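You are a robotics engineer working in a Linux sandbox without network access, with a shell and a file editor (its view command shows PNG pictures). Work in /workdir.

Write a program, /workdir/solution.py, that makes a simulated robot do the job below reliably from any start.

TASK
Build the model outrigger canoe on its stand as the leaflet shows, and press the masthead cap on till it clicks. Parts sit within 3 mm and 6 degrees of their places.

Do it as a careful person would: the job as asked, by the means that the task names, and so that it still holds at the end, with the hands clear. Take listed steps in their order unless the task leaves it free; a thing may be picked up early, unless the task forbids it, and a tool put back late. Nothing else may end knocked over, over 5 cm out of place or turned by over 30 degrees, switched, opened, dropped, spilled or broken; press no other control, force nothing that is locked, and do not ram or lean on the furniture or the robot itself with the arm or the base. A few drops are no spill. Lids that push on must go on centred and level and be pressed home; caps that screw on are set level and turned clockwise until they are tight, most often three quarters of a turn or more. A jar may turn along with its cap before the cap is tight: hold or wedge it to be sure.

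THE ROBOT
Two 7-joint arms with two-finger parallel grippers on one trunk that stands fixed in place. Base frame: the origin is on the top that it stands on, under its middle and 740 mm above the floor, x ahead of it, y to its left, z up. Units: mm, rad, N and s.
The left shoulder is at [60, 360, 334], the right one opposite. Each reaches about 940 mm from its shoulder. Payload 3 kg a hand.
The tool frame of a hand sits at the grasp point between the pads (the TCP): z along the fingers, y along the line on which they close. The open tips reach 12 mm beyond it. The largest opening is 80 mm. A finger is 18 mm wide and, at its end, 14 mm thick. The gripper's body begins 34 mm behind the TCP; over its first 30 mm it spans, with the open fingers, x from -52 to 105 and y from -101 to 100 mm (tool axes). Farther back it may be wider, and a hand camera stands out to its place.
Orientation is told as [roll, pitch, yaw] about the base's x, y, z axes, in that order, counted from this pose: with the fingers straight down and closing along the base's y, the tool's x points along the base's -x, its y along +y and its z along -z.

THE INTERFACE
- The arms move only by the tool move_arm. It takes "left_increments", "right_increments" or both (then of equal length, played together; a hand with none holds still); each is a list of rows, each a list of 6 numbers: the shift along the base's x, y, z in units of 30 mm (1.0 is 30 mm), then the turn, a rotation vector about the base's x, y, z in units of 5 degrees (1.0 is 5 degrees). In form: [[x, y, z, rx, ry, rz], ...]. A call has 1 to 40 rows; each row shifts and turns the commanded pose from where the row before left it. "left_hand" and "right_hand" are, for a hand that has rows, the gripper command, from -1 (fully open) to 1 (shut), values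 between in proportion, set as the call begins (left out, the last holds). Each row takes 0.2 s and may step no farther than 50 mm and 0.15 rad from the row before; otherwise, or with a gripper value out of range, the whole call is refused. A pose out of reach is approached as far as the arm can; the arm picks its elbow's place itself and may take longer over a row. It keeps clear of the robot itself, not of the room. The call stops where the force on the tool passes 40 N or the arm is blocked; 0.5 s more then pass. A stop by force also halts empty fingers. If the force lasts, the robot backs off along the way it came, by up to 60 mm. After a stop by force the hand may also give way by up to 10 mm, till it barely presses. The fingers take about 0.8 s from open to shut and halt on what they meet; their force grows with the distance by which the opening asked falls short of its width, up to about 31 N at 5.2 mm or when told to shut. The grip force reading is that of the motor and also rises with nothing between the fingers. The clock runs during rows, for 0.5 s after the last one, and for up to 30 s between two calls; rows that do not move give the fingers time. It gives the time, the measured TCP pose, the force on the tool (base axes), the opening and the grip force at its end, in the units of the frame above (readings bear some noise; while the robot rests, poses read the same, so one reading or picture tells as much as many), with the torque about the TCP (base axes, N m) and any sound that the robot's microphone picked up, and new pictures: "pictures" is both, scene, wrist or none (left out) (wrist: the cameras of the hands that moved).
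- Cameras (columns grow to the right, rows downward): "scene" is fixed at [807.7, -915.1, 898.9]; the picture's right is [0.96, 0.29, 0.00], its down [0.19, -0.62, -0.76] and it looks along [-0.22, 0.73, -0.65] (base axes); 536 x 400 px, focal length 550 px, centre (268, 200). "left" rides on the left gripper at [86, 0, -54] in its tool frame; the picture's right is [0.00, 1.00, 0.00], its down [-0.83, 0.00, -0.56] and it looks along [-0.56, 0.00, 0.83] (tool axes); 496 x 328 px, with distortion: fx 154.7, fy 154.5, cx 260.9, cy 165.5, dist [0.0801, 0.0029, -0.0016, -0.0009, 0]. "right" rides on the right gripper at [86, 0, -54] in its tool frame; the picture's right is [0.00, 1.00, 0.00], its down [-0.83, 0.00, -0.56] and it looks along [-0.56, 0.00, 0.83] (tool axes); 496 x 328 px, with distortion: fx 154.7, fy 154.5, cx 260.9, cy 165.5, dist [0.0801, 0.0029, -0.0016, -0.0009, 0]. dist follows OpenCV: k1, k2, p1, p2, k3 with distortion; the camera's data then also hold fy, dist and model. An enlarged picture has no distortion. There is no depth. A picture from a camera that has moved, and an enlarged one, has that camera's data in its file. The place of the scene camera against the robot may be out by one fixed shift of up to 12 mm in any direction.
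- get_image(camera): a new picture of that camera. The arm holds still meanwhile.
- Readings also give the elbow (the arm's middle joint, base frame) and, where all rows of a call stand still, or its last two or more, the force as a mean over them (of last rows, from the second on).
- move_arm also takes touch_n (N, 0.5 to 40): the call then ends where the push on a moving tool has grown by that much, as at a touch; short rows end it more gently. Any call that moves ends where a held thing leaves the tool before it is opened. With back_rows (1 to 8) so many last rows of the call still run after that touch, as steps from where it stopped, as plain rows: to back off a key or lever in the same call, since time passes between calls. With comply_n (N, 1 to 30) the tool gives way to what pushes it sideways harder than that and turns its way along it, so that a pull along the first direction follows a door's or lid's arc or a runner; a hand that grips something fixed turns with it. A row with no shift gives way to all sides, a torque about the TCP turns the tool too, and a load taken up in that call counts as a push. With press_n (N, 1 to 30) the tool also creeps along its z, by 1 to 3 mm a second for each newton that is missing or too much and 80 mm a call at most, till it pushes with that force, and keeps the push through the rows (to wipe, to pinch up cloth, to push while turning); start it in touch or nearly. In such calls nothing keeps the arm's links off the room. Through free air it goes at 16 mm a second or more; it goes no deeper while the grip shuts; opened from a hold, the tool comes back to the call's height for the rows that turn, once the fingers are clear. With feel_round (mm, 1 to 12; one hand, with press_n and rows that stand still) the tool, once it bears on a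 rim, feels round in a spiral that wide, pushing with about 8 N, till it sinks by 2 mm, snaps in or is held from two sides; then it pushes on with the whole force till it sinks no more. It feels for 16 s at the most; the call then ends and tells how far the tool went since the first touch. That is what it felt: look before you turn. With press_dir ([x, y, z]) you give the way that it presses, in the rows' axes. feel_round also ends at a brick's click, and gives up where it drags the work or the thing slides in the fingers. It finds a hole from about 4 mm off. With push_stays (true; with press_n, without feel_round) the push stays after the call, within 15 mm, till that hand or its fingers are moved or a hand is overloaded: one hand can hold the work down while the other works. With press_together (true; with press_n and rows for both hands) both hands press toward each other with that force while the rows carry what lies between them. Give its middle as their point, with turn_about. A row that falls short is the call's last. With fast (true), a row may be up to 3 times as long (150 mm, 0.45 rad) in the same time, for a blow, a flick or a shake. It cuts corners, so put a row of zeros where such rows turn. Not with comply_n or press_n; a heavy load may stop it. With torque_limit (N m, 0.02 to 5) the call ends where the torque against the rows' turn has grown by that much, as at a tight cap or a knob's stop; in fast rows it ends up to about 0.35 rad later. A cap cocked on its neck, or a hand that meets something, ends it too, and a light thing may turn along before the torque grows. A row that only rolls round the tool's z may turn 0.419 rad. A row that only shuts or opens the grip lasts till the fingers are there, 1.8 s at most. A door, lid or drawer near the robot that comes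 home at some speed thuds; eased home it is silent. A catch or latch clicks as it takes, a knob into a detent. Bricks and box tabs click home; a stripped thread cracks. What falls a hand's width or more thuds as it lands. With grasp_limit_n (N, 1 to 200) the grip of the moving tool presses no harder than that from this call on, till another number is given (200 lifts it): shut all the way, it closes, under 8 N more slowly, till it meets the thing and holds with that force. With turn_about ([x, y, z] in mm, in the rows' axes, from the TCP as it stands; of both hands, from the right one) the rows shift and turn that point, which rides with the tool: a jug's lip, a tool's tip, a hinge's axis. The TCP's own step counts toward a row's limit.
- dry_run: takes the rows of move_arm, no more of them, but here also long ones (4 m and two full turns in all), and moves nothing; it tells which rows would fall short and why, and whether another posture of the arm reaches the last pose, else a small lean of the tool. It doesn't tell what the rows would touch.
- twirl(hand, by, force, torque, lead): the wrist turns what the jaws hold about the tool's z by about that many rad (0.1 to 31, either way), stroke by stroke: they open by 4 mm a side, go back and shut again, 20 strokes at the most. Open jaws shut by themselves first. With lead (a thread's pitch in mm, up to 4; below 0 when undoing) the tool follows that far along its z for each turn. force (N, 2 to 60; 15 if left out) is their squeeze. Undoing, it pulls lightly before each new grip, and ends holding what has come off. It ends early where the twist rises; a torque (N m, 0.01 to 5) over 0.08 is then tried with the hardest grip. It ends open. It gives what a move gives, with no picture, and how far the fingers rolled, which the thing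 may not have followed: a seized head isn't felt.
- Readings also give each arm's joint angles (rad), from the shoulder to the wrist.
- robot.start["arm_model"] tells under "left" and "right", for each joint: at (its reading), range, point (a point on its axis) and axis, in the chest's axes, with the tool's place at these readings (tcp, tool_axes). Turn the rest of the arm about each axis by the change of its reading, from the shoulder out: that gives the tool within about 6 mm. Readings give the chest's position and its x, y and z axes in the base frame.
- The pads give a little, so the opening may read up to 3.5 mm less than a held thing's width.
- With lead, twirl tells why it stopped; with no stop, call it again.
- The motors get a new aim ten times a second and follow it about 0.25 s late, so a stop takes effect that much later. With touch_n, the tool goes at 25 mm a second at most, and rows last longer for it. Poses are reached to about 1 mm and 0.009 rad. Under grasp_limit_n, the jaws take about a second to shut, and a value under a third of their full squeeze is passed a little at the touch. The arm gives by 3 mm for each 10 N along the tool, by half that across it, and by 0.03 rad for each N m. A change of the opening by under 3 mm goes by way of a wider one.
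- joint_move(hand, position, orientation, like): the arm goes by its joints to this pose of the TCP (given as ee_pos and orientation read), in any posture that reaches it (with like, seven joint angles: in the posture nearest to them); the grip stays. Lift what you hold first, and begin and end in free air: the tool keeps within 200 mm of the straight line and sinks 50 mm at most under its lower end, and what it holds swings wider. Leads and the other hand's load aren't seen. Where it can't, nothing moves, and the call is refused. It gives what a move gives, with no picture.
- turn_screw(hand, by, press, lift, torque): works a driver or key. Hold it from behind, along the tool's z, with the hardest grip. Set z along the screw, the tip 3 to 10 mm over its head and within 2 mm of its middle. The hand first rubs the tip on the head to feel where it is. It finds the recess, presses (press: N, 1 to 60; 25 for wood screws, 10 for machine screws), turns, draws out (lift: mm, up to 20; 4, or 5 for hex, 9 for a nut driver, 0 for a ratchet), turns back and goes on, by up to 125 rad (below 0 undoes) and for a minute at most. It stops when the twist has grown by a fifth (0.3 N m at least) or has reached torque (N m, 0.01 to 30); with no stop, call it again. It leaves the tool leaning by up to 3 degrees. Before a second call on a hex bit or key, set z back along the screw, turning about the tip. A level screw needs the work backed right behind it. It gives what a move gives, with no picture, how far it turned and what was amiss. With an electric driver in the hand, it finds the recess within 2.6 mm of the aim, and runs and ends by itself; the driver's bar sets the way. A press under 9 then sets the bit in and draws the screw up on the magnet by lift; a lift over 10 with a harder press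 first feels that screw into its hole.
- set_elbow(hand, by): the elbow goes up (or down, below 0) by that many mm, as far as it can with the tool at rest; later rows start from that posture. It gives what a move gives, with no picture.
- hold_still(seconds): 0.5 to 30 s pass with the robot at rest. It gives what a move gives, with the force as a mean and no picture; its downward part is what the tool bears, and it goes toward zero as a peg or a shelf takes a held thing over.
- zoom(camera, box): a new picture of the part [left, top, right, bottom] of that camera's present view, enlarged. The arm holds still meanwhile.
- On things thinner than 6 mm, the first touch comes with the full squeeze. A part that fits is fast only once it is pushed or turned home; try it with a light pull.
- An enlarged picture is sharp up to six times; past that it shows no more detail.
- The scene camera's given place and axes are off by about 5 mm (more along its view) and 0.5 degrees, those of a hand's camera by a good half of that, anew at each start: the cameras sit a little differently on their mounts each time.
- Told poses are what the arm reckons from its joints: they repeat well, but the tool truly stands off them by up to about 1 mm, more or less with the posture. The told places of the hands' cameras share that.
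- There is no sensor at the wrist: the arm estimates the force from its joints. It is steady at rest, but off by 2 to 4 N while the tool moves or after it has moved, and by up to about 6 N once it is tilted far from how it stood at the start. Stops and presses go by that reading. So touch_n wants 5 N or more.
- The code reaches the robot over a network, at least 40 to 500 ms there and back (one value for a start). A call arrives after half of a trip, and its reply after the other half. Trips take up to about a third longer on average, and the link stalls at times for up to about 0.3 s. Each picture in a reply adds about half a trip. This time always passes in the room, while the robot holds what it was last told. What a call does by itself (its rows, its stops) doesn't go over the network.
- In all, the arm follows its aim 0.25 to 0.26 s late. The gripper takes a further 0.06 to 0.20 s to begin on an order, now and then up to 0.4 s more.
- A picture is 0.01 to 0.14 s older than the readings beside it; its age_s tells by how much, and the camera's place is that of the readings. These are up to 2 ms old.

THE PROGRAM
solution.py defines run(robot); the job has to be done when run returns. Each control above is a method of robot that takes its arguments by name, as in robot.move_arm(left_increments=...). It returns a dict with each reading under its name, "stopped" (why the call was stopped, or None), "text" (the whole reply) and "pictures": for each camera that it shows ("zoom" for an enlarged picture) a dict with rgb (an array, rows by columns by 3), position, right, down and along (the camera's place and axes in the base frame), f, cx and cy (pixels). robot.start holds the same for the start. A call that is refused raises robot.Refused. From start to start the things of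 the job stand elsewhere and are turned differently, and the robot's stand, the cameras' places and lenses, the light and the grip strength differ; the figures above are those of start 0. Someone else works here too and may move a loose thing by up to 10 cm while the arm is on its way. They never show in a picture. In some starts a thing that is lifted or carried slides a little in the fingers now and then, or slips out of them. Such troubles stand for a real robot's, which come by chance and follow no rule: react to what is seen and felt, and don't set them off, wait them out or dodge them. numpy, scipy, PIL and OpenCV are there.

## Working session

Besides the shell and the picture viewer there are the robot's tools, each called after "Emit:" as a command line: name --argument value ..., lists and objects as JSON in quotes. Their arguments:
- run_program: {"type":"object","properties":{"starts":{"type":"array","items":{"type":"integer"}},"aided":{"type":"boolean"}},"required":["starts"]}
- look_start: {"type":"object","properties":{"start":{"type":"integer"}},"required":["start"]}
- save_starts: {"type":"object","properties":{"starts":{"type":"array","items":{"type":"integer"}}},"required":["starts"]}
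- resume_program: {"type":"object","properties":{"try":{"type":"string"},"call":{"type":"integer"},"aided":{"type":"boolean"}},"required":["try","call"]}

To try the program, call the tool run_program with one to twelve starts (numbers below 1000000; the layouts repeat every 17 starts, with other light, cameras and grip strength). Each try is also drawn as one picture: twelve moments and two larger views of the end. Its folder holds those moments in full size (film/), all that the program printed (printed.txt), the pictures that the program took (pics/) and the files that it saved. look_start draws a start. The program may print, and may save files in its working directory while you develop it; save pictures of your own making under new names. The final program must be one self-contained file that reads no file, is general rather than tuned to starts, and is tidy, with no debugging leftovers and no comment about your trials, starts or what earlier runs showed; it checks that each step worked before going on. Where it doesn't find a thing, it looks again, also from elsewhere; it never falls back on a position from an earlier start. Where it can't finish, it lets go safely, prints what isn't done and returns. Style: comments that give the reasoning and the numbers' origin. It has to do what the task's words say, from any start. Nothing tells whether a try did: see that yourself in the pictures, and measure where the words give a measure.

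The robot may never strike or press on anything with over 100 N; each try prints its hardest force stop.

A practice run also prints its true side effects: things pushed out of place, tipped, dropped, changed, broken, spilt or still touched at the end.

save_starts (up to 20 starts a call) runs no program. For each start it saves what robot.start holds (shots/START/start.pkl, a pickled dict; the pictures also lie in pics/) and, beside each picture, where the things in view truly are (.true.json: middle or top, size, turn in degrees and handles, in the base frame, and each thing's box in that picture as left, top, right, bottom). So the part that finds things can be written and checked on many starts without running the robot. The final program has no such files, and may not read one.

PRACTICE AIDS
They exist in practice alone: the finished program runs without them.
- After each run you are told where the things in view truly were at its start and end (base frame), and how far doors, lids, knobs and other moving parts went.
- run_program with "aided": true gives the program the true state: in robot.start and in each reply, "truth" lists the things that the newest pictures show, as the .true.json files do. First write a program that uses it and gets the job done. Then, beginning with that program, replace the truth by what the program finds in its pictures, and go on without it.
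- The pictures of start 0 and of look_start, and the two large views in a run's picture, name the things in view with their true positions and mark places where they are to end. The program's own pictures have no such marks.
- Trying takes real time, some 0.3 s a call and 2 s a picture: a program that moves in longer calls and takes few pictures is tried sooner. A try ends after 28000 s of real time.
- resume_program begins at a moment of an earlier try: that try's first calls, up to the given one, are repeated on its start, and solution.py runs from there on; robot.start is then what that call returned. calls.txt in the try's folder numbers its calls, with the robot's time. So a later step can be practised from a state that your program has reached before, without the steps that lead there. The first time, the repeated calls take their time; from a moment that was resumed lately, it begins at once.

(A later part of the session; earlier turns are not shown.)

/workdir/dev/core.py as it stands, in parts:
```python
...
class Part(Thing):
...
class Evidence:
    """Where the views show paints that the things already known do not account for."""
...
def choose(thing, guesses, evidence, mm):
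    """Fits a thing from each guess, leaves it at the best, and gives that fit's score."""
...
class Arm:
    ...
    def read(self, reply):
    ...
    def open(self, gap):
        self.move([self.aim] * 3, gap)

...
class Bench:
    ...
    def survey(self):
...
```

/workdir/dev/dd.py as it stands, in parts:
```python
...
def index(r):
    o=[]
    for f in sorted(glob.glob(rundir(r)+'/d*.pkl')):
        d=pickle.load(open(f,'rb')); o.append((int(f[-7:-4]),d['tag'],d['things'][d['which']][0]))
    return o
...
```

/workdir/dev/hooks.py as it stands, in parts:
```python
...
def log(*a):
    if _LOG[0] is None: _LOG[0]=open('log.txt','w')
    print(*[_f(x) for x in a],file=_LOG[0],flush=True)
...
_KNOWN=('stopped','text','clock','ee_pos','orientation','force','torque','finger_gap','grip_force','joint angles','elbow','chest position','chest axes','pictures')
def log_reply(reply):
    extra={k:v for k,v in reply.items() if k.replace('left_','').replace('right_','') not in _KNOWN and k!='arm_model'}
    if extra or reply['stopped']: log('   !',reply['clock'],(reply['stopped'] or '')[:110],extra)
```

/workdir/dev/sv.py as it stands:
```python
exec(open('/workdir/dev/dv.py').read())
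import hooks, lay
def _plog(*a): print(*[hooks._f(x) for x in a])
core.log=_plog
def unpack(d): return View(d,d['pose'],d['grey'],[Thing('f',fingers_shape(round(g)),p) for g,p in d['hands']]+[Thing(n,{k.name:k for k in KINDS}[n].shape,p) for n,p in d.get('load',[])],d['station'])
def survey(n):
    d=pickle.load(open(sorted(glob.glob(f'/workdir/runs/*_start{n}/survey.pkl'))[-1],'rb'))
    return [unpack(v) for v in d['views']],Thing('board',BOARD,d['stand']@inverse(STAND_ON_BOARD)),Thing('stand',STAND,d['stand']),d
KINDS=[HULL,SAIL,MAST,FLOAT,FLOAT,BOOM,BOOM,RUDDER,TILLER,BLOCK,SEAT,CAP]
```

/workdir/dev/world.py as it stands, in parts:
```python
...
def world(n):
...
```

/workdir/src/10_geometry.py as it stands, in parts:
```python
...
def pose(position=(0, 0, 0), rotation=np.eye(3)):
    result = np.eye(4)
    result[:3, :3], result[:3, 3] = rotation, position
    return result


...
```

Emit:
run_program --starts '[0,2,3,4,5,10]'

```text
start 0: the program ran to its end; ended at 1242 s after 685 calls; force stops 0; side effects: none; picture: runs/014_start0/film.png
truly, at the start (base frame, mm): canoe hull middle [335.0, -47.0, 42.0], turned 90.0 degrees; outrigger float middle [520.0, 235.0, 41.0], turned 180.0 degrees; cross boom middle [525.0, -245.0, 24.0], turned 180.0 degrees; outrigger float middle [524.0, 440.0, 29.0], turned -158.0 degrees; cross boom middle [525.0, -295.0, 24.0], turned 180.0 degrees; mast block middle [387.0, -318.0, 21.0], turned 15.0 degrees; stern seat middle [451.0, -339.0, 17.0], turned 151.0 degrees; canoe rudder middle [325.0, -265.0, 51.0], turned 90.0 degrees; canoe tiller middle [585.0, -149.0, 26.0], turned 90.0 degrees; canoe mast middle [525.0, 342.0, 93.0], turned 90.0 degrees; lateen sail middle [337.0, 255.0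, 112.0], turned 90.0 degrees; masthead cap middle [403.0, 417.0, 8.0], turned -8.0 degrees; model stand middle [510.0, 10.0, 33.0], turned 90.0 degrees; canoe work board middle [455.0, 10.0, 66.0], turned 90.0 degrees; canoe leaflet middle [163.0, 40.0, 133.0], turned 88.0 degrees
truly, at the end (base frame, mm): canoe hull middle [511.0, 13.0, 54.0], turned 90.0 degrees; outrigger float middle [590.0, 10.0, 53.0], turned -90.0 degrees; cross boom middle [511.0, 70.0, 73.0], turned -180.0 degrees; outrigger float middle [430.0, 10.0, 53.0], turned 90.0 degrees; cross boom middle [511.0, -50.0, 73.0], turned -180.0 degrees; mast block middle [511.0, 17.0, 77.0], turned 90.0 degrees; stern seat middle [510.0, -89.0, 73.0], turned 89.0 degrees; canoe rudder middle [510.0, -158.0, 71.0], turned 90.0 degrees; canoe tiller middle [510.0, -125.0, 94.0], turned 90.0 degrees; canoe mast middle [507.0, 13.0, 149.0], turned 30.0 degrees; lateen sail middle [502.0, 11.0, 202.0], turned 90.0 degrees; masthead cap middle [504.0, 8.0, 229.0], turned -41.0 degrees
the fingers met something on their way to the seat
no grip on the cap suited its place, so it was laid down anew

start 2: the program ran to its end; ended at 1278 s after 680 calls; force stops 0; side effects: none; picture: runs/014_start2/film.png
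truly, at the start (base frame, mm): canoe hull middle [435.0, -197.0, 42.0], turned 90.0 degrees; outrigger float middle [647.0, 308.0, 10.0], turned -138.0 degrees; cross boom middle [625.0, -395.0, 24.0], turned 180.0 degrees; outrigger float middle [620.0, 140.0, 41.0], turned 180.0 degrees; cross boom middle [625.0, -445.0, 24.0], turned 180.0 degrees; mast block middle [533.0, -525.0, 9.0], turned -4.0 degrees; stern seat middle [368.0, -490.0, 11.0], turned 113.0 degrees; canoe rudder middle [425.0, -415.0, 51.0], turned 90.0 degrees; canoe tiller middle [685.0, -299.0, 26.0], turned 90.0 degrees; canoe mast middle [625.0, 192.0, 93.0], turned 90.0 degrees; lateen sail middle [437.0, 105.0, 112.0], turned 90.0 degrees; masthead cap middle [542.0, 216.0, 21.0], turned 34.0 degrees; model stand middle [610.0, -140.0, 33.0], turned 90.0 degrees; canoe work board middle [555.0, -140.0, 66.0], turned 90.0 degrees; canoe leaflet middle [270.0, -173.0, 133.0], turned 91.0 degrees
truly, at the end (base frame, mm): canoe hull middle [611.0, -137.0, 54.0], turned 90.0 degrees; outrigger float middle [530.0, -140.0, 53.0], turned 90.0 degrees; cross boom middle [611.0, -200.0, 73.0], turned -180.0 degrees; outrigger float middle [690.0, -140.0, 53.0], turned -90.0 degrees; cross boom middle [611.0, -81.0, 73.0], turned -180.0 degrees; mast block middle [610.0, -132.0, 78.0], turned 91.0 degrees; stern seat middle [611.0, -239.0, 73.0], turned 90.0 degrees; canoe rudder middle [611.0, -308.0, 71.0], turned 90.0 degrees; canoe tiller middle [611.0, -275.0, 94.0], turned 90.0 degrees; canoe mast middle [607.0, -138.0, 149.0], turned 61.0 degrees; lateen sail middle [602.0, -142.0, 202.0], turned 92.0 degrees; masthead cap middle [604.0, -143.0, 228.0], turned 22.0 degrees; canoe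 leaflet middle [270.0, -173.0, 133.0], turned 91.0 degrees
truly, parts that move: yellow box right front ear turns from 90 (shut) to 0 (open) degrees: -0 at the start, -0 to -0 on the way, -0 at the end; yellow box front wall turns from 90 (shut) to 0 (open) degrees: -0 at the start, -0 to -0 on the way, -0 at the end
the left arm did not arrive: 17 mm short
the left arm did not arrive: 13 mm short
no grip on the seat suited its place, so it was laid down anew
the mast block is no longer where it was

start 3: the program did not end by itself; ended at 82 s after 54 calls; force stops 0; side effects: none; picture: runs/014_start3/film.png
truly, at the start (base frame, mm): canoe hull middle [435.0, -47.0, 42.0], turned 90.0 degrees; outrigger float middle [620.0, 235.0, 41.0], turned 180.0 degrees; cross boom middle [625.0, -245.0, 24.0], turned 180.0 degrees; outrigger float middle [620.0, 290.0, 41.0], turned 180.0 degrees; cross boom middle [625.0, -295.0, 24.0], turned 180.0 degrees; mast block middle [457.0, -359.0, 18.0], turned -117.0 degrees; stern seat middle [546.0, -197.0, 17.0], turned -145.0 degrees; canoe rudder middle [425.0, -265.0, 51.0], turned 90.0 degrees; canoe tiller middle [685.0, -149.0, 26.0], turned 90.0 degrees; canoe mast middle [625.0, 342.0, 93.0], turned 90.0 degrees; lateen sail middle [437.0, 255.0, 112.0], turned 90.0 degrees; masthead cap middle [686.0, 416.0, 7.0], turned 39.0 degrees; model stand middle [610.0, 10.0, 33.0], turned 90.0 degrees; canoe work board middle [555.0, 10.0, 66.0], turned 90.0 degrees
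truly, at the end (base frame, mm): canoe hull middle [435.0, -47.0, 42.0], turned 90.0 degrees; outrigger float middle [620.0, 235.0, 41.0], turned 180.0 degrees; cross boom middle [625.0, -245.0, 24.0], turned 180.0 degrees; outrigger float middle [620.0, 290.0, 41.0], turned 180.0 degrees; cross boom middle [625.0, -295.0, 24.0], turned 180.0 degrees; mast block middle [457.0, -359.0, 18.0], turned -117.0 degrees; stern seat middle [546.0, -197.0, 17.0], turned -145.0 degrees; canoe rudder middle [425.0, -265.0, 51.0], turned 90.0 degrees; canoe tiller middle [685.0, -149.0, 26.0], turned 90.0 degrees; canoe mast middle [625.0, 342.0, 93.0], turned 90.0 degrees; lateen sail middle [437.0, 255.0, 112.0], turned 90.0 degrees; masthead cap middle [686.0, 416.0, 7.0], turned 39.0 degrees

start 4: the program did not end by itself; ended at 98 s after 56 calls; force stops 0; side effects: none; picture: runs/014_start4/film.png
truly, at the start (base frame, mm): canoe hull middle [349.0, -147.0, 42.0], turned -87.0 degrees; outrigger float middle [570.0, 135.0, 41.0], turned 180.0 degrees; cross boom middle [575.0, -345.0, 24.0], turned 180.0 degrees; outrigger float middle [570.0, 190.0, 41.0], turned 180.0 degrees; cross boom middle [575.0, -395.0, 24.0], turned 180.0 degrees; mast block middle [526.0, -469.0, 16.0], turned -145.0 degrees; stern seat middle [552.0, -291.0, 17.0], turned -55.0 degrees; canoe rudder middle [375.0, -365.0, 51.0], turned 90.0 degrees; canoe tiller middle [635.0, -249.0, 26.0], turned 90.0 degrees; canoe mast middle [575.0, 242.0, 93.0], turned 90.0 degrees; lateen sail middle [387.0, 155.0, 112.0], turned 90.0 degrees; masthead cap middle [434.0, -56.0, 21.0], turned 72.0 degrees; model stand middle [560.0, -90.0, 33.0], turned 90.0 degrees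; canoe work board middle [505.0, -90.0, 66.0], turned 90.0 degrees; canoe leaflet middle [200.0, -90.0, 133.0], turned 90.0 degrees
truly, at the end (base frame, mm): canoe hull middle [349.0, -147.0, 42.0], turned -87.0 degrees; outrigger float middle [570.0, 135.0, 41.0], turned 180.0 degrees; cross boom middle [575.0, -345.0, 24.0], turned 180.0 degrees; outrigger float middle [570.0, 190.0, 41.0], turned 180.0 degrees; cross boom middle [575.0, -395.0, 24.0], turned 180.0 degrees; mast block middle [526.0, -469.0, 16.0], turned -145.0 degrees; stern seat middle [552.0, -291.0, 17.0], turned -55.0 degrees; canoe rudder middle [375.0, -365.0, 51.0], turned 90.0 degrees; canoe tiller middle [635.0, -249.0, 26.0], turned 90.0 degrees; canoe mast middle [575.0, 242.0, 93.0], turned 90.0 degrees; lateen sail middle [387.0, 155.0, 112.0], turned 90.0 degrees; masthead cap middle [434.0, -56.0, 21.0], turned 72.0 degrees

start 5: the program ran to its end; ended at 1519 s after 671 calls; force stops 0; side effects: none; picture: runs/014_start5/film.png
truly, at the start (base frame, mm): canoe hull middle [435.0, -197.0, 42.0], turned 90.0 degrees; outrigger float middle [392.0, 143.0, 41.0], turned -88.0 degrees; cross boom middle [625.0, -395.0, 24.0], turned 180.0 degrees; outrigger float middle [705.0, 170.0, 41.0], turned 101.0 degrees; cross boom middle [625.0, -445.0, 24.0], turned 180.0 degrees; mast block middle [431.0, -507.0, 19.0], turned 100.0 degrees; stern seat middle [502.0, -333.0, 17.0], turned -111.0 degrees; canoe rudder middle [425.0, -415.0, 51.0], turned 90.0 degrees; canoe tiller middle [685.0, -299.0, 26.0], turned 90.0 degrees; canoe mast middle [625.0, 192.0, 93.0], turned 90.0 degrees; lateen sail middle [437.0, 105.0, 112.0], turned 90.0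 degrees; masthead cap middle [488.0, -137.0, 21.0], turned -19.0 degrees; model stand middle [610.0, -140.0, 33.0], turned 90.0 degrees; canoe work board middle [555.0, -140.0, 66.0], turned 90.0 degrees; canoe leaflet middle [250.0, -118.0, 133.0], turned 85.0 degrees
truly, at the end (base frame, mm): canoe hull middle [611.0, -137.0, 54.0], turned 90.0 degrees; outrigger float middle [691.0, -140.0, 53.0], turned -90.0 degrees; cross boom middle [610.0, -200.0, 73.0], turned 180.0 degrees; outrigger float middle [531.0, -140.0, 53.0], turned 90.0 degrees; cross boom middle [611.0, -80.0, 73.0], turned 180.0 degrees; mast block middle [610.0, -132.0, 77.0], turned 91.0 degrees; stern seat middle [611.0, -239.0, 73.0], turned -90.0 degrees; canoe rudder middle [610.0, -308.0, 71.0], turned 90.0 degrees; canoe tiller middle [610.0, -275.0, 94.0], turned 90.0 degrees; canoe mast middle [608.0, -137.0, 149.0], turned 59.0 degrees; lateen sail middle [603.0, -140.0, 202.0], turned 87.0 degrees; masthead cap middle [606.0, -142.0, 228.0], turned 36.0 degrees; canoe leaflet middle [250.0, -118.0, 133.0], turned 85.0 degrees

start 10: the program did not end by itself; ended at 83 s after 46 calls; force stops 0; side effects: none; picture: runs/014_start10/film.png
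truly, at the start (base frame, mm): canoe hull middle [435.0, -97.0, 42.0], turned 90.0 degrees; outrigger float middle [620.0, 185.0, 41.0], turned 180.0 degrees; cross boom middle [625.0, -295.0, 24.0], turned 180.0 degrees; outrigger float middle [620.0, 240.0, 41.0], turned 180.0 degrees; cross boom middle [625.0, -345.0, 24.0], turned 180.0 degrees; mast block middle [427.0, -395.0, 21.0], turned 104.0 degrees; stern seat middle [637.0, -244.0, 17.0], turned 39.0 degrees; canoe rudder middle [425.0, -315.0, 51.0], turned 90.0 degrees; canoe tiller middle [685.0, -199.0, 26.0], turned 90.0 degrees; canoe mast middle [625.0, 292.0, 93.0], turned 90.0 degrees; lateen sail middle [437.0, 205.0, 112.0], turned 90.0 degrees; masthead cap middle [697.0, 335.0, 9.0], turned -48.0 degrees; model stand middle [610.0, -40.0, 33.0], turned 90.0 degrees; canoe work board middle [555.0, -40.0, 66.0], turned 90.0 degrees; canoe leaflet middle [250.0, -72.0, 133.0], turned 96.0 degrees
truly, at the end (base frame, mm): canoe hull middle [435.0, -97.0, 42.0], turned 90.0 degrees; outrigger float middle [620.0, 185.0, 41.0], turned 180.0 degrees; cross boom middle [625.0, -295.0, 24.0], turned 180.0 degrees; outrigger float middle [620.0, 240.0, 41.0], turned 180.0 degrees; cross boom middle [625.0, -345.0, 24.0], turned 180.0 degrees; mast block middle [427.0, -395.0, 21.0], turned 104.0 degrees; stern seat middle [637.0, -244.0, 17.0], turned 39.0 degrees; canoe rudder middle [425.0, -315.0, 51.0], turned 90.0 degrees; canoe tiller middle [685.0, -199.0, 26.0], turned 90.0 degrees; canoe mast middle [625.0, 292.0, 93.0], turned 90.0 degrees; lateen sail middle [437.0, 205.0, 112.0], turned 90.0 degrees; masthead cap middle [697.0, 335.0, 9.0], turned -48.0 degrees
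```

```bash
cd /workdir/runs && for s in 3 4 10; do echo "-- $s"; ls 014_start$s | tr '\n' ' '; tail -5 014_start$s/printed.txt; tail -3 014_start$s/log.txt | cut -c1-200; tail -2 014_start$s/calls.txt; done; sed -n '/===== sail/,$p' 014_start0/log.txt | grep -v guess | cut -c1-170
```

```text
-- 3
calls.txt film film.png log.txt pics printed.txt solution.py    ! 79.20  {'left_mean force': [0.27, -1.78, 1.17], 'right_mean force': [-0.41, 0.15, 0.52]}
leaflet (250.1 -9.74 132.5) (0.00 -0.00 4.21) 0.61
  guess sail (437.1 252.5 115.7) (-0.04 -0.08 1.00) 0.97 150 0.56
53 81.2 s zoom
54 81.5 s zoom
-- 4
calls.txt film film.png log.txt pics printed.txt solution.py   guess tiller (635.2 -249.9 24.9) (-0.02 -0.00 1.00) 0.80 164 0.43
leads hull [[0.28 (345.7 -103.5 42.0)] [0.23 (338.9 -218.7 30.0)] [0.04 (604.6 -54.6 51.9)] [0.04 (701.1 204.1 19.9)]]
leads mast block [[0.48 (524.9 -464.2 24.0)] [0.32 (226.3 102.4 24.0)] [0.36 (396.8 -654.8 24.0)] [0.35 (221.2 -595.3 24.0)]]
55 96.6 s zoom
56 97.3 s zoom
-- 10
calls.txt film film.png log.txt pics printed.txt solution.py    ! 67.70  {'left_mean force': [-1.5, -0.27, 0.11], 'right_mean force': [0.5, -0.25, -0.21], "right joints allow a turn about the tool's z of": [4.189, -1.92]}
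   ! 73.10  {'left_mean force': [-1.14, -0.38, 0.29], 'right_mean force': [0.57, -0.26, 0.66], "right joints allow a turn about the tool's z of": [3.316, -4.363]}
   ! 76.30  {'left_mean force': [-1.2, -1.42, 0.8], 'right_mean force': [1.09, 0.95, 1.09]}
45 76.9 s zoom
46 82.9 s zoom
===== sail 985.60
   ! 988.50  {'left_mean force': [-1.77, -2.71, -0.07], 'right_mean force': [-1.68, -0.12, 1.81], "left joints allow a turn about the tool's z of": [2.793, -2.967]}
   ! 993.10  {'left_mean force': [0.77, -0.87, 0.1], 'right_mean force': [-0.63, 0.17, 1.26], "left joints allow a turn about the tool's z of": [3.316, -4.014]}
   ! 994.40  {'left_mean force': [1.03, -1.03, 0.33], 'right_mean force': [-0.59, 0.16, 1.35]}
   ! 996.70  {'left_mean force': [-1.5, -2.61, 0.64], 'right_mean force': [-0.6, -0.21, 1.58], "left joints allow a turn about the tool's z of": [3.316, -4.014]}
   ! 1002.70  {'left_mean force': [-0.22, -0.85, 0.59], 'right_mean force': [-1.07, -0.95, 1.32], "left joints allow a turn about the tool's z of": [5.411, -1.92]}
   ! 1004.00  {'left_mean force': [-0.36, -0.57, 0.39], 'right_mean force': [-1.02, -0.95, 1.36]}
inspect sail 0.95 (336.7 252.5 115.4) (-0.04 -0.08 1.00) (1.82 -5.36 89.1)
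   # 86 inspect
plan left sail cost 1.39 grip (0.00 -5.78 10.9) 17.50 33.50 33.50 [179.77 (-4.64 -12.7 0.00)] [179.72 (0.12 -15.1 0.00)] high 326.22 tries 1 1
   ! 1014.70  {"left joints allow a turn about the tool's z of": [3.665, -3.491]}
   ! 1020.50  {'left_mean force': [0.34, -2.47, -0.53], 'right_mean force': [-1.56, -0.2, 1.3], "left joints allow a turn about the tool's z of": [0.873, -5.585]}
   ! 1022.20  {'left_mean force': [0.26, -2.83, -0.64], 'right_mean force': [-1.41, -0.16, 1.25]}
ready 0.98 204 (0.42 -0.77 0.15 -0.76 0.16 0.03)
   # 87 ready
   ! 1024.30  {"left joints allow a turn about the tool's z of": [0.873, -5.585]}
   ! 1025.70  {"left joints allow a turn about the tool's z of": [0.873, -5.585]}
   ! 1027.00  {"left joints allow a turn about the tool's z of": [0.873, -4.887]}
   ! 1028.40  {"left joints allow a turn about the tool's z of": [0.873, -4.887]}
  eased (-0.42 -0.08 -0.41) (-0.11 0.39 0.16) (-1.85 0.51 -0.08)
   ! 1030.40  {'left_mean force': [-1.31, -2.56, 1.88], 'right_mean force': [-1.44, -0.21, 0.79], "left joints allow a turn about the tool's z of": [0.873, -4.887]}
gripped 17.60 17.50 (-0.33 0.01 0.49 -0.11 0.39 0.16) (-1.10 -2.30 1.90)
   ! 1032.30  {"left joints allow a turn about the tool's z of": [0.873, -5.061]}
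   ! 1033.60  {'left_mean force': [-1.06, -1.85, -0.73], 'right_mean force': [-1.44, -0.71, 1.2]}
in hand 1 0.96 322 (0.16 -0.19 -0.47 0.74 0.80 0.01) (0.36 0.21 0.23) 17.60
   # 88 hand
   ! 1041.00  {'left_mean force': [0.17, -1.3, -1.55], 'right_mean force': [-1.52, -0.56, 1.34], "left joints allow a turn about the tool's z of": [1.047, -4.712]}
   ! 1042.20  {'left_mean force': [-0.3, -1.53, -1.4], 'right_mean force': [-1.47, -0.59, 1.41]}
in hand 1 0.95 370 (0.03 0.07 -0.07 0.18 -0.03 0.06) (0.31 0.18 0.21) 17.60
   # 89 hand
   ! 1046.00  {"left joints allow a turn about the tool's z of": [1.047, -5.236]}
   ! 1047.20  {"left joints allow a turn about the tool's z of": [1.047, -5.061]}
   ! 1048.40  {'left_mean force': [-0.02, -0.75, -1.29], 'right_mean force': [-1.31, 0.24, 1.11]}
   ! 1050.30  {"left joints allow a turn about the tool's z of": [1.047, -4.887]}
   ! 1051.60  {'left_mean force': [-0.51, -2.04, -0.86], 'right_mean force': [-1.3, 0.57, 1.33]}
   ! 1052.80  {'left_mean force': [-0.34, -2.13, -0.75], 'right_mean force': [-1.28, 0.51, 1.37]}
   ! 1054.30  {"left joints allow a turn about the tool's z of": [1.047, -5.236]}
   ! 1055.60  {'left_mean force': [-1.33, -2.59, -0.93], 'right_mean force': [-1.22, 0.42, 1.34]}
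   ! 1056.80  {'left_mean force': [-1.26, -2.53, -0.83], 'right_mean force': [-1.26, 0.53, 1.17]}
model 0.98 222 (0.72 -0.46 0.00 0.00 0.00 0.00)
seated mast 0.98 223 (-0.00 -0.00 0.05 -0.05 0.00 0.00) (0.19 0.20 0.23 0.19 0.08 0.10)
   # 90 mate
in hand 1 0.94 378 (-0.04 -0.06 0.09 0.07 -0.00 -0.06) (0.30 0.18 0.21) 17.60
   # 91 hand
   ! 1060.20  {"left joints allow a turn about the tool's z of": [1.047, -4.887]}
   ! 1061.30  {"left joints allow a turn about the tool's z of": [1.047, -4.887]}
   ! 1062.50  {"left joints allow a turn about the tool's z of": [1.047, -4.887]}
   ! 1063.60  {"left joints allow a turn about the tool's z of": [1.047, -4.887]}
  eased (0.01 0.10 0.59) (-0.02 -0.12 -0.19) (-1.79 0.54 -0.58)
   ! 1068.80  {"left joints allow a turn about the tool's z of": [1.047, -4.887]}
down (1.01 -0.54 -0.61) (1.00 -1.40 6.00)
   ! 1070.00  {'left_mean force': [1.0, -1.85, 5.75], 'right_mean force': [-1.39, 0.03, 0.79]}
   ! 1071.20  {'left_mean force': [0.98, -1.97, 5.84], 'right_mean force': [-1.26, 0.15, 0.73]}
in hand 1 0.93 355 (-0.03 0.05 -0.05 0.16 0.08 0.01) (0.31 0.19 0.21) 17.60
   # 92 hand
proud (-0.56) [0.91 0.24]
   ! 1073.80  {"left joints allow a turn about the tool's z of": [1.047, -4.887]}
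   ! 1075.70  {'left_mean force': [1.1, -2.56, 0.08], 'right_mean force': [-1.25, 0.06, 0.64], "left joints allow a turn about the tool's z of": [1.047, -4.887]}
   ! 1078.10  {"left joints allow a turn about the tool's z of": [1.047, -4.887]}
   ! 1079.30  {'left_mean force': [-0.58, -1.53, -1.55], 'right_mean force': [-1.09, 0.12, 0.28]}
   ! 1080.60  {'left_mean force': [-0.36, -1.72, -1.54], 'right_mean force': [-1.0, 0.07, 0.17]}
seated mast 0.87 71 (0.01 -0.00 -0.00 -0.13 2.33 -0.00) (0.19 0.20 0.30 0.94 0.20 0.10)
placed sail 0.81 (1.48 2.48 0.67 -3.28 -4.59 2.47) [2.97 6.16]
   # 93 placed
===== cap 1080.60
   ! 1083.30  {'left_mean force': [-0.58, -1.65, -2.36], 'right_mean force': [-0.95, -0.09, 0.08], "left joints allow a turn about the tool's z of": [1.047, -4.712]}
   ! 1092.10  {"left joints allow a turn about the tool's z of": [6.283, -1.047]}
   ! 1095.70  {'left_mean force': [0.02, -1.36, 1.18], 'right_mean force': [0.09, -1.25, 0.44], "left joints allow a turn about the tool's z of": [5.411, -0.175]}
   ! 1096.90  {'left_mean force': [-0.32, -1.22, 1.28], 'right_mean force': [0.25, -1.26, 0.61]}
   ! 1101.50  {'left_mean force': [-1.79, -1.62, -0.35], 'right_mean force': [1.01, -0.69, 0.24], "left joints allow a turn about the tool's z of": [4.712, -1.571]}
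   ! 1102.80  {'left_mean force': [-1.58, -1.59, -0.23], 'right_mean force': [1.1, -0.74, 0.34]}
inspect cap 0.98 (403.0 416.8 7.78) (-0.18 -0.72 -0.67) (67.7 -123.0 46.0)
   # 94 inspect
plan left cap cost 0.82 grip (-8.90 0.00 4.22) 15.00 31.00 31.00 [-104.05 (-0.00 26.8 -0.00)] [-35.63 (-0.00 -15.0 0.00)] high 62.10 tries 2 3
   ! 1112.80  {'left_mean force': [1.77, -2.24, 0.04], 'right_mean force': [1.11, -0.91, 0.57], "left joints allow a turn about the tool's z of": [3.142, -2.443]}
   ! 1114.10  {'left_mean force': [1.45, -2.44, 0.23], 'right_mean force': [1.16, -0.91, 0.46]}
ready 0.96 154 (-0.26 -0.28 -0.97 0.01 -0.50 -0.50)
   # 95 ready
   ! 1116.20  {"left joints allow a turn about the tool's z of": [3.142, -2.443]}
   ! 1117.50  {"left joints allow a turn about the tool's z of": [3.142, -2.443]}
   ! 1118.90  {"left joints allow a turn about the tool's z of": [3.142, -2.443]}
   ! 1120.30  {"left joints allow a turn about the tool's z of": [3.316, -2.443]}
  eased (0.65 0.59 -0.26) (-0.45 0.01 -0.22) (-0.48 2.72 0.42)
   ! 1122.30  {'left_mean force': [1.12, -3.06, 2.05], 'right_mean force': [0.76, -0.96, 0.38], "left joints allow a turn about the tool's z of": [3.316, -2.443]}
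gripped 14.00 15.00 (0.49 0.49 0.64 -0.39 -0.10 -0.22) (1.10 -3.10 1.90)
   ! 1124.50  {"left joints allow a turn about the tool's z of": [3.142, -2.443]}
   ! 1125.70  {'left_mean force': [0.71, -1.14, 0.6], 'right_mean force': [0.02, -0.83, 0.45]}
in hand 1 0.91 118 (0.96 -0.03 -1.26 0.04 -0.09 0.12) (0.40 0.29 0.60) 14.00
   # 96 hand
   ! 1131.00  {'left_mean force': [-0.97, -1.3, -0.13], 'right_mean force': [0.02, -1.62, 0.53], "left joints allow a turn about the tool's z of": [3.84, -3.491]}
   ! 1132.20  {'left_mean force': [-1.15, -1.42, -0.1], 'right_mean force': [-0.09, -1.8, 0.43]}
in hand 1 0.86 117 (0.17 -0.04 -0.12 0.04 -0.08 0.11) (0.41 0.30 0.67) 14.00
   # 97 hand
   ! 1134.20  {"left joints allow a turn about the tool's z of": [3.84, -3.665]}
   ! 1135.30  {"left joints allow a turn about the tool's z of": [4.014, -3.665]}
   ! 1136.50  {"left joints allow a turn about the tool's z of": [3.84, -3.665]}
   ! 1137.60  {"left joints allow a turn about the tool's z of": [3.84, -3.665]}
   ! 1138.80  {"left joints allow a turn about the tool's z of": [3.84, -3.665]}
  eased (-0.20 0.23 0.03) (0.07 0.33 0.19) (-0.38 2.18 0.78)
   ! 1141.00  {"left joints allow a turn about the tool's z of": [4.014, -3.665]}
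   ! 1143.00  {'left_mean force': [0.07, -0.51, -0.17], 'right_mean force': [0.1, -1.34, -0.41], "left joints allow a turn about the tool's z of": [4.014, -3.665]}
   ! 1144.90  {"left joints allow a turn about the tool's z of": [3.84, -3.491]}
TROUBLE no grip on the cap suited its place, so it was laid down anew
===== cap 1144.90
   ! 1146.60  {'left_mean force': [1.57, -0.54, 1.23], 'right_mean force': [0.58, -0.87, -0.83], "left joints allow a turn about the tool's z of": [3.84, -3.316]}
   ! 1149.00  {'left_mean force': [-0.28, 0.15, -0.44], 'right_mean force': [0.16, -1.19, -0.25], "left joints allow a turn about the tool's z of": [4.014, -3.142]}
   ! 1150.20  {'left_mean force': [-0.24, 0.19, -0.41], 'right_mean force': [-0.04, -1.35, -0.13]}
   ! 1154.80  {'left_mean force': [1.57, -0.22, 0.14], 'right_mean force': [-0.13, -0.2, -0.63], "left joints allow a turn about the tool's z of": [2.443, -4.712]}
   ! 1156.10  {'left_mean force': [1.33, -0.31, 0.39], 'right_mean force': [-0.14, -0.14, -0.69]}
inspect cap 0.98 (573.9 328.5 19.3) (0.81 -0.58 0.01) (86.4 35.7 49.5)
   # 98 inspect
plan left cap cost 2.39 grip (8.90 0.00 13.3) 15.00 31.00 31.00 [-35.80 (0.00 14.6 0.00)] [-119.21 (-1.85 -73.2 -0.00)] high 256.92 tries 1 58
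   ! 1162.70  {'left_mean force': [-1.22, -3.02, -0.45], 'right_mean force': [0.19, -0.02, -0.68], "left joints allow a turn about the tool's z of": [3.84, -3.142]}
   ! 1164.00  {'left_mean force': [-1.6, -2.94, -0.16], 'right_mean force': [0.1, 0.01, -0.66]}
ready 0.97 149 (0.48 0.41 -0.41 -0.17 -0.14 0.57)
   # 99 ready
   ! 1165.80  {"left joints allow a turn about the tool's z of": [3.84, -3.142]}
   ! 1167.20  {"left joints allow a turn about the tool's z of": [3.84, -3.142]}
   ! 1168.50  {"left joints allow a turn about the tool's z of": [3.84, -3.142]}
   ! 1169.90  {"left joints allow a turn about the tool's z of": [3.84, -3.142]}
  eased (0.39 0.63 0.74) (-0.38 -0.01 -0.07) (-0.93 1.86 0.71)
   ! 1171.80  {'left_mean force': [0.14, -2.36, -0.01], 'right_mean force': [0.41, -0.03, -0.12], "left joints allow a turn about the tool's z of": [3.84, -3.142]}
gripped 14.00 15.00 (0.16 0.79 -0.72 0.10 0.33 0.04) (0.00 -2.20 -0.10)
   ! 1174.00  {"left joints allow a turn about the tool's z of": [3.84, -3.142]}
   ! 1175.20  {'left_mean force': [0.86, -2.11, -0.13], 'right_mean force': [0.04, -0.02, -0.09]}
   ! 1176.50  {'left_mean force': [0.82, -2.16, 0.14], 'right_mean force': [0.05, 0.16, -0.13]}
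in hand 1 0.93 124 (0.54 -0.15 -0.27 0.08 -0.10 -0.11) (0.33 0.27 0.50) 14.00
   # 100 hand
   ! 1185.50  {'left_mean force': [0.77, -1.41, -4.28], 'right_mean force': [0.49, -1.15, 0.31], "left joints allow a turn about the tool's z of": [2.269, -4.363]}
   ! 1186.70  {'left_mean force': [0.76, -1.3, -4.45], 'right_mean force': [0.64, -1.37, 0.2]}
in hand 1 0.89 122 (0.18 0.01 -0.14 0.00 -0.09 -0.03) (0.38 0.32 0.52) 14.00
   # 101 hand
   ! 1188.30  {"left joints allow a turn about the tool's z of": [2.269, -4.363]}
   ! 1189.90  {"left joints allow a turn about the tool's z of": [2.269, -4.363]}
   ! 1191.10  {'left_mean force': [1.18, -2.07, -2.97], 'right_mean force': [0.99, -1.4, 0.64]}
   ! 1193.00  {"left joints allow a turn about the tool's z of": [2.269, -4.363]}
   ! 1194.70  {'left_mean force': [1.68, -3.17, -2.67], 'right_mean force': [0.72, -1.64, 1.02]}
   ! 1196.20  {"left joints allow a turn about the tool's z of": [2.269, -4.363]}
   ! 1197.50  {'left_mean force': [1.98, -0.26, -2.39], 'right_mean force': [0.57, -2.04, 0.76]}
model 0.55 571 (-5.22 -1.66 -1.26 -0.01 -0.02 -0.10)
seated mast 0.74 81 (-0.01 -0.01 0.10 1.02 -0.43 -0.00) (0.20 0.20 0.24 0.13 0.16 0.10)
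   # 102 mate
in hand 1 0.90 122 (0.05 0.01 -0.04 -0.01 -0.04 0.01) (0.38 0.32 0.52) 14.00
   # 103 hand
   ! 1200.70  {"left joints allow a turn about the tool's z of": [2.269, -4.363]}
   ! 1201.80  {"left joints allow a turn about the tool's z of": [2.269, -4.363]}
   ! 1203.00  {"left joints allow a turn about the tool's z of": [2.269, -4.363]}
   ! 1204.20  {"left joints allow a turn about the tool's z of": [2.269, -4.363]}
  eased (0.50 -0.31 0.20) (-0.22 0.18 -0.02) (-1.42 2.61 0.58)
   ! 1207.00  {"left joints allow a turn about the tool's z of": [2.269, -4.363], 'heard': 'snap'}
down (0.65 -0.88 -0.91) (1.20 -0.90 4.70)
   ! 1208.20  {'left_mean force': [1.44, -0.72, 4.44], 'right_mean force': [0.8, -1.73, 0.87]}
in hand 1 0.67 30 (-0.06 0.08 0.04 -0.04 0.67 0.07) (0.83 0.53 1.56) 14.00
in hand 4 0.72 30 (0.35 0.03 -0.16 -0.01 5.51 -0.06) (2.76 1.73 1.55) 14.00
   # 104 hand
proud (-1.67) [2.21 5.17]
   ! 1210.00  {"left joints allow a turn about the tool's z of": [2.269, -4.363]}
cap (0.15 -1.48 -1.11) (2.20 -0.70 8.10)
   ! 1211.30  {"left joints allow a turn about the tool's z of": [2.269, -4.363]}
cap (0.35 -0.78 -1.61) (1.70 -1.70 10.8)
   ! 1212.50  {"left joints allow a turn about the tool's z of": [2.269, -4.363]}
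cap (0.95 -1.98 -2.71) (1.90 -0.90 12.5)
   ! 1213.90  {"left joints allow a turn about the tool's z of": [2.269, -4.363]}
cap (1.05 -2.18 -3.01) (1.60 -0.80 15.8)
   ! 1215.20  {"left joints allow a turn about the tool's z of": [2.269, -4.363]}
cap (0.75 -1.98 -3.21) (0.90 -2.00 19.5)
   ! 1216.40  {"left joints allow a turn about the tool's z of": [2.269, -4.363]}
cap (0.65 -1.88 -3.41) (0.60 -1.90 22.3)
   ! 1217.80  {"left joints allow a turn about the tool's z of": [2.269, -4.363]}
cap (0.75 -2.48 -3.71) (0.40 -2.40 28.4)
   ! 1218.90  {"left joints allow a turn about the tool's z of": [2.269, -4.363]}
cap (0.65 -2.78 -3.81) (0.30 -2.20 31.1)
   ! 1220.20  {'left_mean force': [0.22, -2.26, 31.11], 'right_mean force': [1.37, -1.92, 0.31]}
in hand 1 0.66 28 (-0.81 -0.01 -1.33 0.01 0.17 -0.02) (0.85 0.51 1.86) 14.00
in hand 4 0.68 28 (-1.00 -0.00 -1.24 0.00 0.21 -0.09) (3.23 1.89 3.37) 14.00
in hand 9 0.74 27 (-2.40 0.00 -0.43 -0.00 -1.29 0.02) (4.73 2.82 2.30) 14.00
   # 105 hand
capped (-2.28 -1.07 -1.87 -1.12 -2.98 -29.9)
   ! 1222.40  {"left joints allow a turn about the tool's z of": [2.269, -4.363], 'heard': 'pop'}
   ! 1224.80  {'left_mean force': [1.24, -2.12, -2.62], 'right_mean force': [1.08, -2.15, 0.33], "left joints allow a turn about the tool's z of": [2.269, -4.363]}
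   ! 1226.80  {"left joints allow a turn about the tool's z of": [2.269, -4.363]}
   ! 1228.10  {'left_mean force': [0.41, -0.69, -2.44], 'right_mean force': [0.98, -2.3, 0.44]}
   ! 1229.50  {'left_mean force': [0.49, -0.84, -2.38], 'right_mean force': [0.92, -2.43, 0.32]}
placed cap 0.74 (-0.12 -0.46 0.21 -0.83 -1.41 -0.05) [0.64 1.64]
   # 106 placed
   ! 1232.20  {'left_mean force': [0.19, -0.71, -3.46], 'right_mean force': [0.91, -2.44, 0.42], "left joints allow a turn about the tool's z of": [2.443, -4.189]}
   ! 1239.00  {'left_mean force': [-0.01, -2.97, 0.51], 'right_mean force': [1.15, -1.71, 0.74], "left joints allow a turn about the tool's z of": [4.538, -3.316]}
```

```bash
cd /workdir && python3 - <<'EOF'
p='/workdir/dev/hooks.py'; s=open(p).read()
s=s[:s.index('_KNOWN=')]+'''def log_reply(reply):
    if reply.get('heard') or reply['stopped']: log('   !',reply['clock'],(reply['stopped'] or '')[:110],reply.get('heard'))
'''
open(p,'w').write(s)
EOF
cat > dev/lg.sh <<'EOF'
#!/bin/sh
# lg.sh RUN PATTERN [width]
grep -hE "$2" /workdir/runs/$1/log.txt | cut -c1-${3:-150}
EOF
chmod +x dev/lg.sh; for s in 0 2 5; do echo "-- $s"; grep -oE "^   ! [0-9.]+|'heard': .*" runs/014_start$s/log.txt | grep -B1 heard | tr '\n' ' '; sed -i -E "/^   ! [0-9.]+  \{/{/heard/!d}" runs/014_start$s/log.txt; sed -i -E 's/\{.*(heard.*)\}/\1/; s/\{.*\}//' runs/014_start$s/log.txt; echo; dev/lg.sh 014_start$s 'TROUB|^down|^felt|^   !|placed (sail|mast|cap)' 110; done; free -m; cat > /tmp/m.py <<'EOF'
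exec(open('/workdir/dev/world.py').read())
import resource; core.log=lambda *a:None
views,board,stand,d=survey(4); known=[board,stand]; t=time.time()
for k in dict.fromkeys(KINDS):
    for h in k.homes:
        p=Part(k); choose(p,[board.pose@h],Evidence(views,known),1.5); known.append(p)
print(resource.getrusage(0).ru_maxrss/1024,time.time()-t,time.process_time())
EOF
python3 /tmp/m.py
```

```text
-- 0
   ! 1207.00 'heard': 'snap'} --    ! 1222.40 'heard': 'pop'} 
down (0.48 0.20 -0.22) (-2.50 1.20 3.90)
down (0.94 0.15 -0.46) (-2.00 0.50 7.50)
down (-0.23 -0.26 0.82) (-5.70 0.50 8.90)
down (0.48 1.04 -0.17) (-2.20 0.10 6.80)
down (0.38 0.44 0.04) (-2.50 -0.60 8.60)
   ! 555.00 stopped in row 2 (right hand): the force on the tool changed by as much as was asked; the commande
TROUBLE the fingers met something on their way to the seat
   ! 618.50 stopped in row 9 (right hand): the force on the tool changed by as much as was asked; the commande
down (0.78 -0.02 6.15) (-0.80 -0.40 1.70)
   ! 646.10 stopped in row 9 (right hand): the force on the tool changed by as much as was asked; the commande
down (-0.03 -0.15 5.69) (-1.20 0.50 0.90)
   ! 654.80 stopped in row 3 (right hand): it sank and bears again, or is held from two sides; the commanded p
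felt (-1.13 3.65 -3.21) (-1.60 -0.50 0.80) clock: 656.1
down (0.07 0.65 -1.81) (-0.40 0.90 4.40)
placed mast block 0.95 (-0.22 -0.44 -1.17 -0.31 -0.55 0.07) [1.28 0.64]
down (1.07 -0.57 -2.73) (-0.60 1.10 2.20)
down (-0.03 -0.14 -1.18) (0.20 2.00 4.70)
down (0.84 -0.02 0.11) (-0.40 -2.90 4.80)
placed mast 0.94 (-0.01 0.09 0.01 0.31 -0.73 0.00) [0.09 0.79]
down (1.01 -0.54 -0.61) (1.00 -1.40 6.00)
placed sail 0.81 (1.48 2.48 0.67 -3.28 -4.59 2.47) [2.97 6.16]
TROUBLE no grip on the cap suited its place, so it was laid down anew
   ! 1207.00  heard': 'snap'
down (0.65 -0.88 -0.91) (1.20 -0.90 4.70)
   ! 1222.40  heard': 'pop'
placed cap 0.74 (-0.12 -0.46 0.21 -0.83 -1.41 -0.05) [0.64 1.64]
-- 2
   ! 1242.70 'heard': 'snap'} 
down (0.21 -0.29 0.22) (-1.40 -1.80 4.70)
down (-0.47 -0.42 -0.52) (-0.10 5.00 6.20)
down (0.48 -0.18 -0.25) (0.10 -0.40 7.30)
TROUBLE the left arm did not arrive: 17 mm short
TROUBLE the left arm did not arrive: 13 mm short
down (0.33 0.01 0.01) (-1.90 -0.20 7.10)
down (-0.29 0.35 -0.10) (0.60 0.10 5.60)
TROUBLE no grip on the seat suited its place, so it was laid down anew
down (0.59 0.30 -0.28) (-2.40 -0.80 7.20)
TROUBLE the mast block is no longer where it was
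down (0.30 0.16 -0.49) (-3.10 1.20 6.50)
placed mast block 0.94 (0.16 -0.31 -0.38 -0.05 0.01 0.42) [0.52 0.43]
down (0.17 0.77 -0.34) (-0.60 1.10 7.90)
down (0.48 -0.08 -0.71) (-1.10 3.20 5.10)
down (0.15 0.15 -0.71) (0.20 2.40 6.30)
placed mast 0.96 (0.01 -0.05 0.00 0.11 0.67 0.00) [0.05 0.68]
down (1.04 -0.15 -1.13) (0.30 1.60 7.70)
placed sail 0.88 (0.19 0.70 -0.04 -2.63 -2.47 -1.29) [0.72 3.83]
down (1.01 0.59 -0.52) (-1.40 0.70 8.20)
   ! 1242.70  heard': 'snap'
placed cap 0.95 (0.92 0.37 -0.09 0.57 -0.14 -0.61) [1.05 0.59]
-- 5
   ! 1478.20 'heard': 'snap'} 
down (-0.39 -0.12 -0.04) (-1.80 -2.30 4.50)
down (0.60 -0.13 -0.52) (-2.60 2.40 4.40)
down (-0.35 0.20 0.49) (-4.50 2.00 8.10)
down (0.17 -0.36 -0.32) (-2.00 -0.90 7.50)
   ! 693.60 stopped in row 12 (right hand): the force on the tool changed by as much as was asked; the command
down (0.22 0.36 4.78) (-0.10 -0.70 4.10)
down (0.36 0.62 -0.12) (-0.70 -0.20 6.20)
down (0.64 0.26 0.23) (-3.40 -0.30 8.40)
down (0.16 0.18 -0.54) (-1.70 -3.20 5.10)
placed mast block 0.97 (0.09 -0.27 -0.57 -0.58 -0.47 0.29) [0.69 0.80]
down (0.03 0.25 -0.67) (-2.90 -1.90 5.90)
down (-0.11 0.25 -1.44) (-0.50 0.50 4.50)
down (0.49 -0.77 0.21) (-3.00 -0.10 6.50)
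placed mast 0.91 (-0.01 0.13 0.00 0.11 -0.58 0.00) [0.13 0.59]
   ! 1307.00 stopped in row 8 (left hand): the force on the tool changed by as much as was asked; the commande
down (0.99 0.32 26.4) (-2.10 -0.40 2.20)
down (0.54 -0.15 -0.84) (-2.20 1.10 5.10)
placed sail 0.89 (-0.01 0.58 -0.04 -2.62 -2.06 -1.21) [0.58 3.54]
down (1.14 0.77 -0.16) (-0.30 -1.80 5.40)
   ! 1478.20  heard': 'snap'
placed cap 0.95 (-0.45 -2.15 -0.63 1.16 0.11 0.05) [2.11 1.17]
               total        used        free      shared  buff/cache   available
Mem:            3984         319        3716          13         146        3665
Swap:              0           0           0
894.375 2.5902228355407715 3.66632111
```

View /workdir/runs/014_start5/film.png

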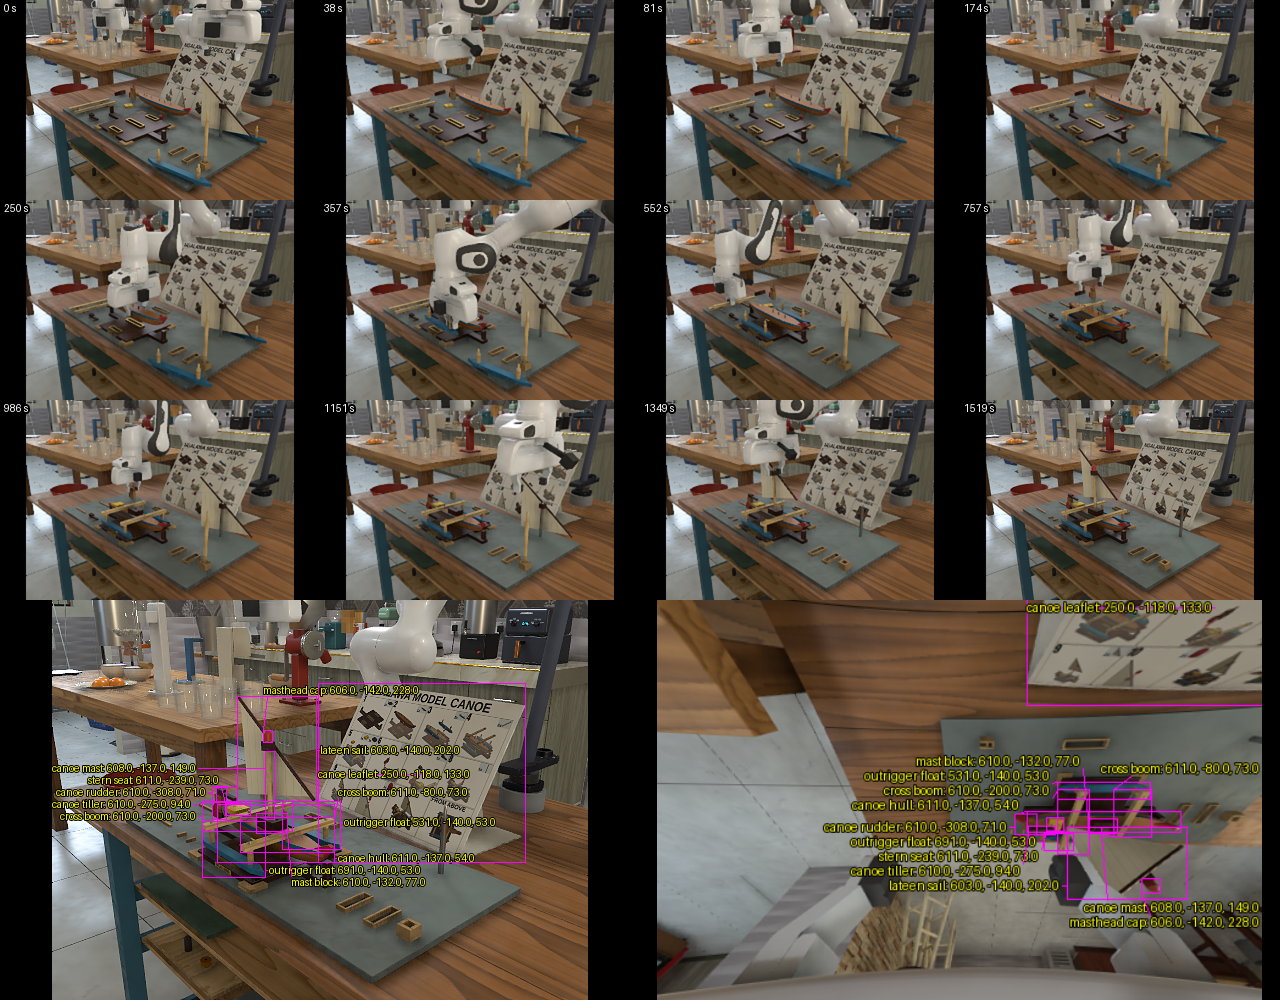

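```bash
cd /workdir && dmesg 2>/dev/null | tail -3; cat /sys/fs/cgroup/memory.events 2>/dev/null; sed -n '/===== seat/,/===== mast block/p' runs/014_start0/log.txt | grep -v guess | cut -c1-150; echo; grep -B6 -A3 "did not arrive" runs/014_start2/log.txt | grep -v guess| cut -c1-170
```

```text
===== seat 525.50
inspect seat 0.98 (450.6 -339.3 15.9) (-0.00 -0.01 1.00) (0.31 0.08 -29.2)
   # 41 inspect
plan right seat cost 1.14 grip (-8.00 0.00 -5.50) 34.00 40.00 50.00 [-29.23 (0.28 0.15 -0.00)] [89.70 (0.05 0.03 -0.00)] high 103.79 tries 1 162
ready 0.95 298 (-0.24 0.86 -0.41 0.49 -0.05 0.14)
   # 42 ready
   ! 555.00 stopped in row 2 (right hand): the force on the tool changed by as much as was asked; the commanded pose now l 
TROUBLE the fingers met something on their way to the seat
===== seat 555.00
inspect seat 0.98 (451.2 -338.8 16.1) (-0.00 0.00 1.00) (-0.04 -0.03 -29.3)
   # 43 inspect
plan right seat cost 1.59 grip (-12.0 0.00 14.0) 34.00 40.00 50.00 [150.67 (0.03 0.04 -0.00)] [89.70 (0.05 0.03 -0.00)] high 103.30 tries 1 152
ready 0.91 272 (-0.17 0.85 0.31 -0.12 0.29 0.05)
   # 44 ready
  eased (-0.46 0.32 -0.15) (0.19 -0.06 -0.14) (-0.28 -0.57 0.30)
gripped 33.60 34.00 (-0.56 -0.05 0.25 0.19 -0.06 -0.14) (-0.40 -0.40 -0.40)
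in hand 1 0.85 226 (-0.61 0.18 -0.48 -0.39 -0.10 -0.30) (0.33 0.27 0.24) 33.60
   # 45 hand
in hand 1 0.73 227 (-0.33 0.10 0.27 -0.02 -0.13 0.04) (0.40 0.33 0.29) 33.60
in hand 4 0.76 238 (-2.86 0.04 2.50 -0.04 -2.00 0.00) (0.46 0.38 0.33) 33.60
   # 46 hand
model 0.81 359 (0.35 -0.19 0.32 0.03 0.02 0.10)
seated hull 0.72 476 (-0.06 -0.29 -0.12 0.08 -0.08 -0.11) (0.28 0.22 0.20 0.48 0.11 0.11)
   # 47 mate
in hand 1 0.80 235 (-0.19 -0.00 0.17 -0.02 -0.01 0.00) (0.38 0.33 0.30) 33.60
   # 48 hand
  eased (0.15 -0.21 0.15) (0.26 -0.13 0.01) (-1.44 -0.10 0.41)
   ! 618.50 stopped in row 9 (right hand): the force on the tool changed by as much as was asked; the commanded pose now l 
down (0.78 -0.02 6.15) (-0.80 -0.40 1.70)
in hand 1 0.78 236 (0.40 -0.00 -0.04 0.02 -1.72 -0.10) (0.40 0.35 0.31) 33.60
   # 49 hand
proud (6.36 6.81) [6.63 1.46]
model 0.81 348 (0.04 -0.26 0.17 0.02 -0.03 0.10)
seated hull 0.69 466 (0.05 -0.04 -0.06 0.07 -0.02 -0.04) (0.28 0.23 0.20 0.48 0.11 0.11)
   # 50 mate
in hand 1 0.78 236 (-0.05 -0.05 0.06 0.01 -0.05 -0.02) (0.39 0.35 0.31) 33.60
   # 51 hand
  eased (0.14 -0.13 0.49) (0.17 -0.08 -0.18) (0.20 0.28 0.06)
   ! 646.10 stopped in row 9 (right hand): the force on the tool changed by as much as was asked; the commanded pose now l 
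down (-0.03 -0.15 5.69) (-1.20 0.50 0.90)
   ! 654.80 stopped in row 3 (right hand): it sank and bears again, or is held from two sides; the commanded pose is now t 
felt (-1.13 3.65 -3.21) (-1.60 -0.50 0.80) clock: 656.1
left_ee_pos: [390.3, 430.3, 370.2]
left_orientation: [0.0, -0.003, 0.003]
left_force: [1.0, -2.0, 0.0]
left_mean force: [1.05, -2.03, 0.1]
left_torque: [0.3, 0.13, 0.06]
left_finger_gap: 79.6
left_grip_force: 0.0
left_joint angles: [-0.072, -0.705, -0.119, 2.615, -0.08, 1.225, -0.131]
l
in hand 1 0.69 151 (0.42 0.05 -0.08 -0.06 -1.94 -0.03) (0.55 0.42 0.33) 33.60
in hand 4 0.76 151 (0.97 0.07 -0.48 -0.12 -1.72 -0.14) (0.73 0.55 0.40) 33.60
in hand 9 0.80 169 (3.27 0.19 -2.17 0.15 -0.73 0.45) (0.73 0.54 0.38) 33.60
   # 52 hand
proud (-0.77 -0.51) [1.43 1.22]
placed seat 0.97 (0.02 0.71 -0.50 -0.37 -0.33 -0.74) [0.84 0.89]
   # 53 placed
===== mast block 663.30

in hand 1 0.94 295 (0.08 -0.04 -0.11 0.42 -0.15 0.10) (0.41 0.41 0.43) 9.20
   # 23 hand
proud (0.42 0.02) [0.95 0.66]
placed float 0.96 (-0.24 -0.12 0.09 -0.90 0.26 -0.00) [0.69 0.93]
   # 24 placed
===== boom 405.50
TROUBLE the left arm did not arrive: 17 mm short
===== boom 409.70
TROUBLE the left arm did not arrive: 13 mm short
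===== boom 411.10
```

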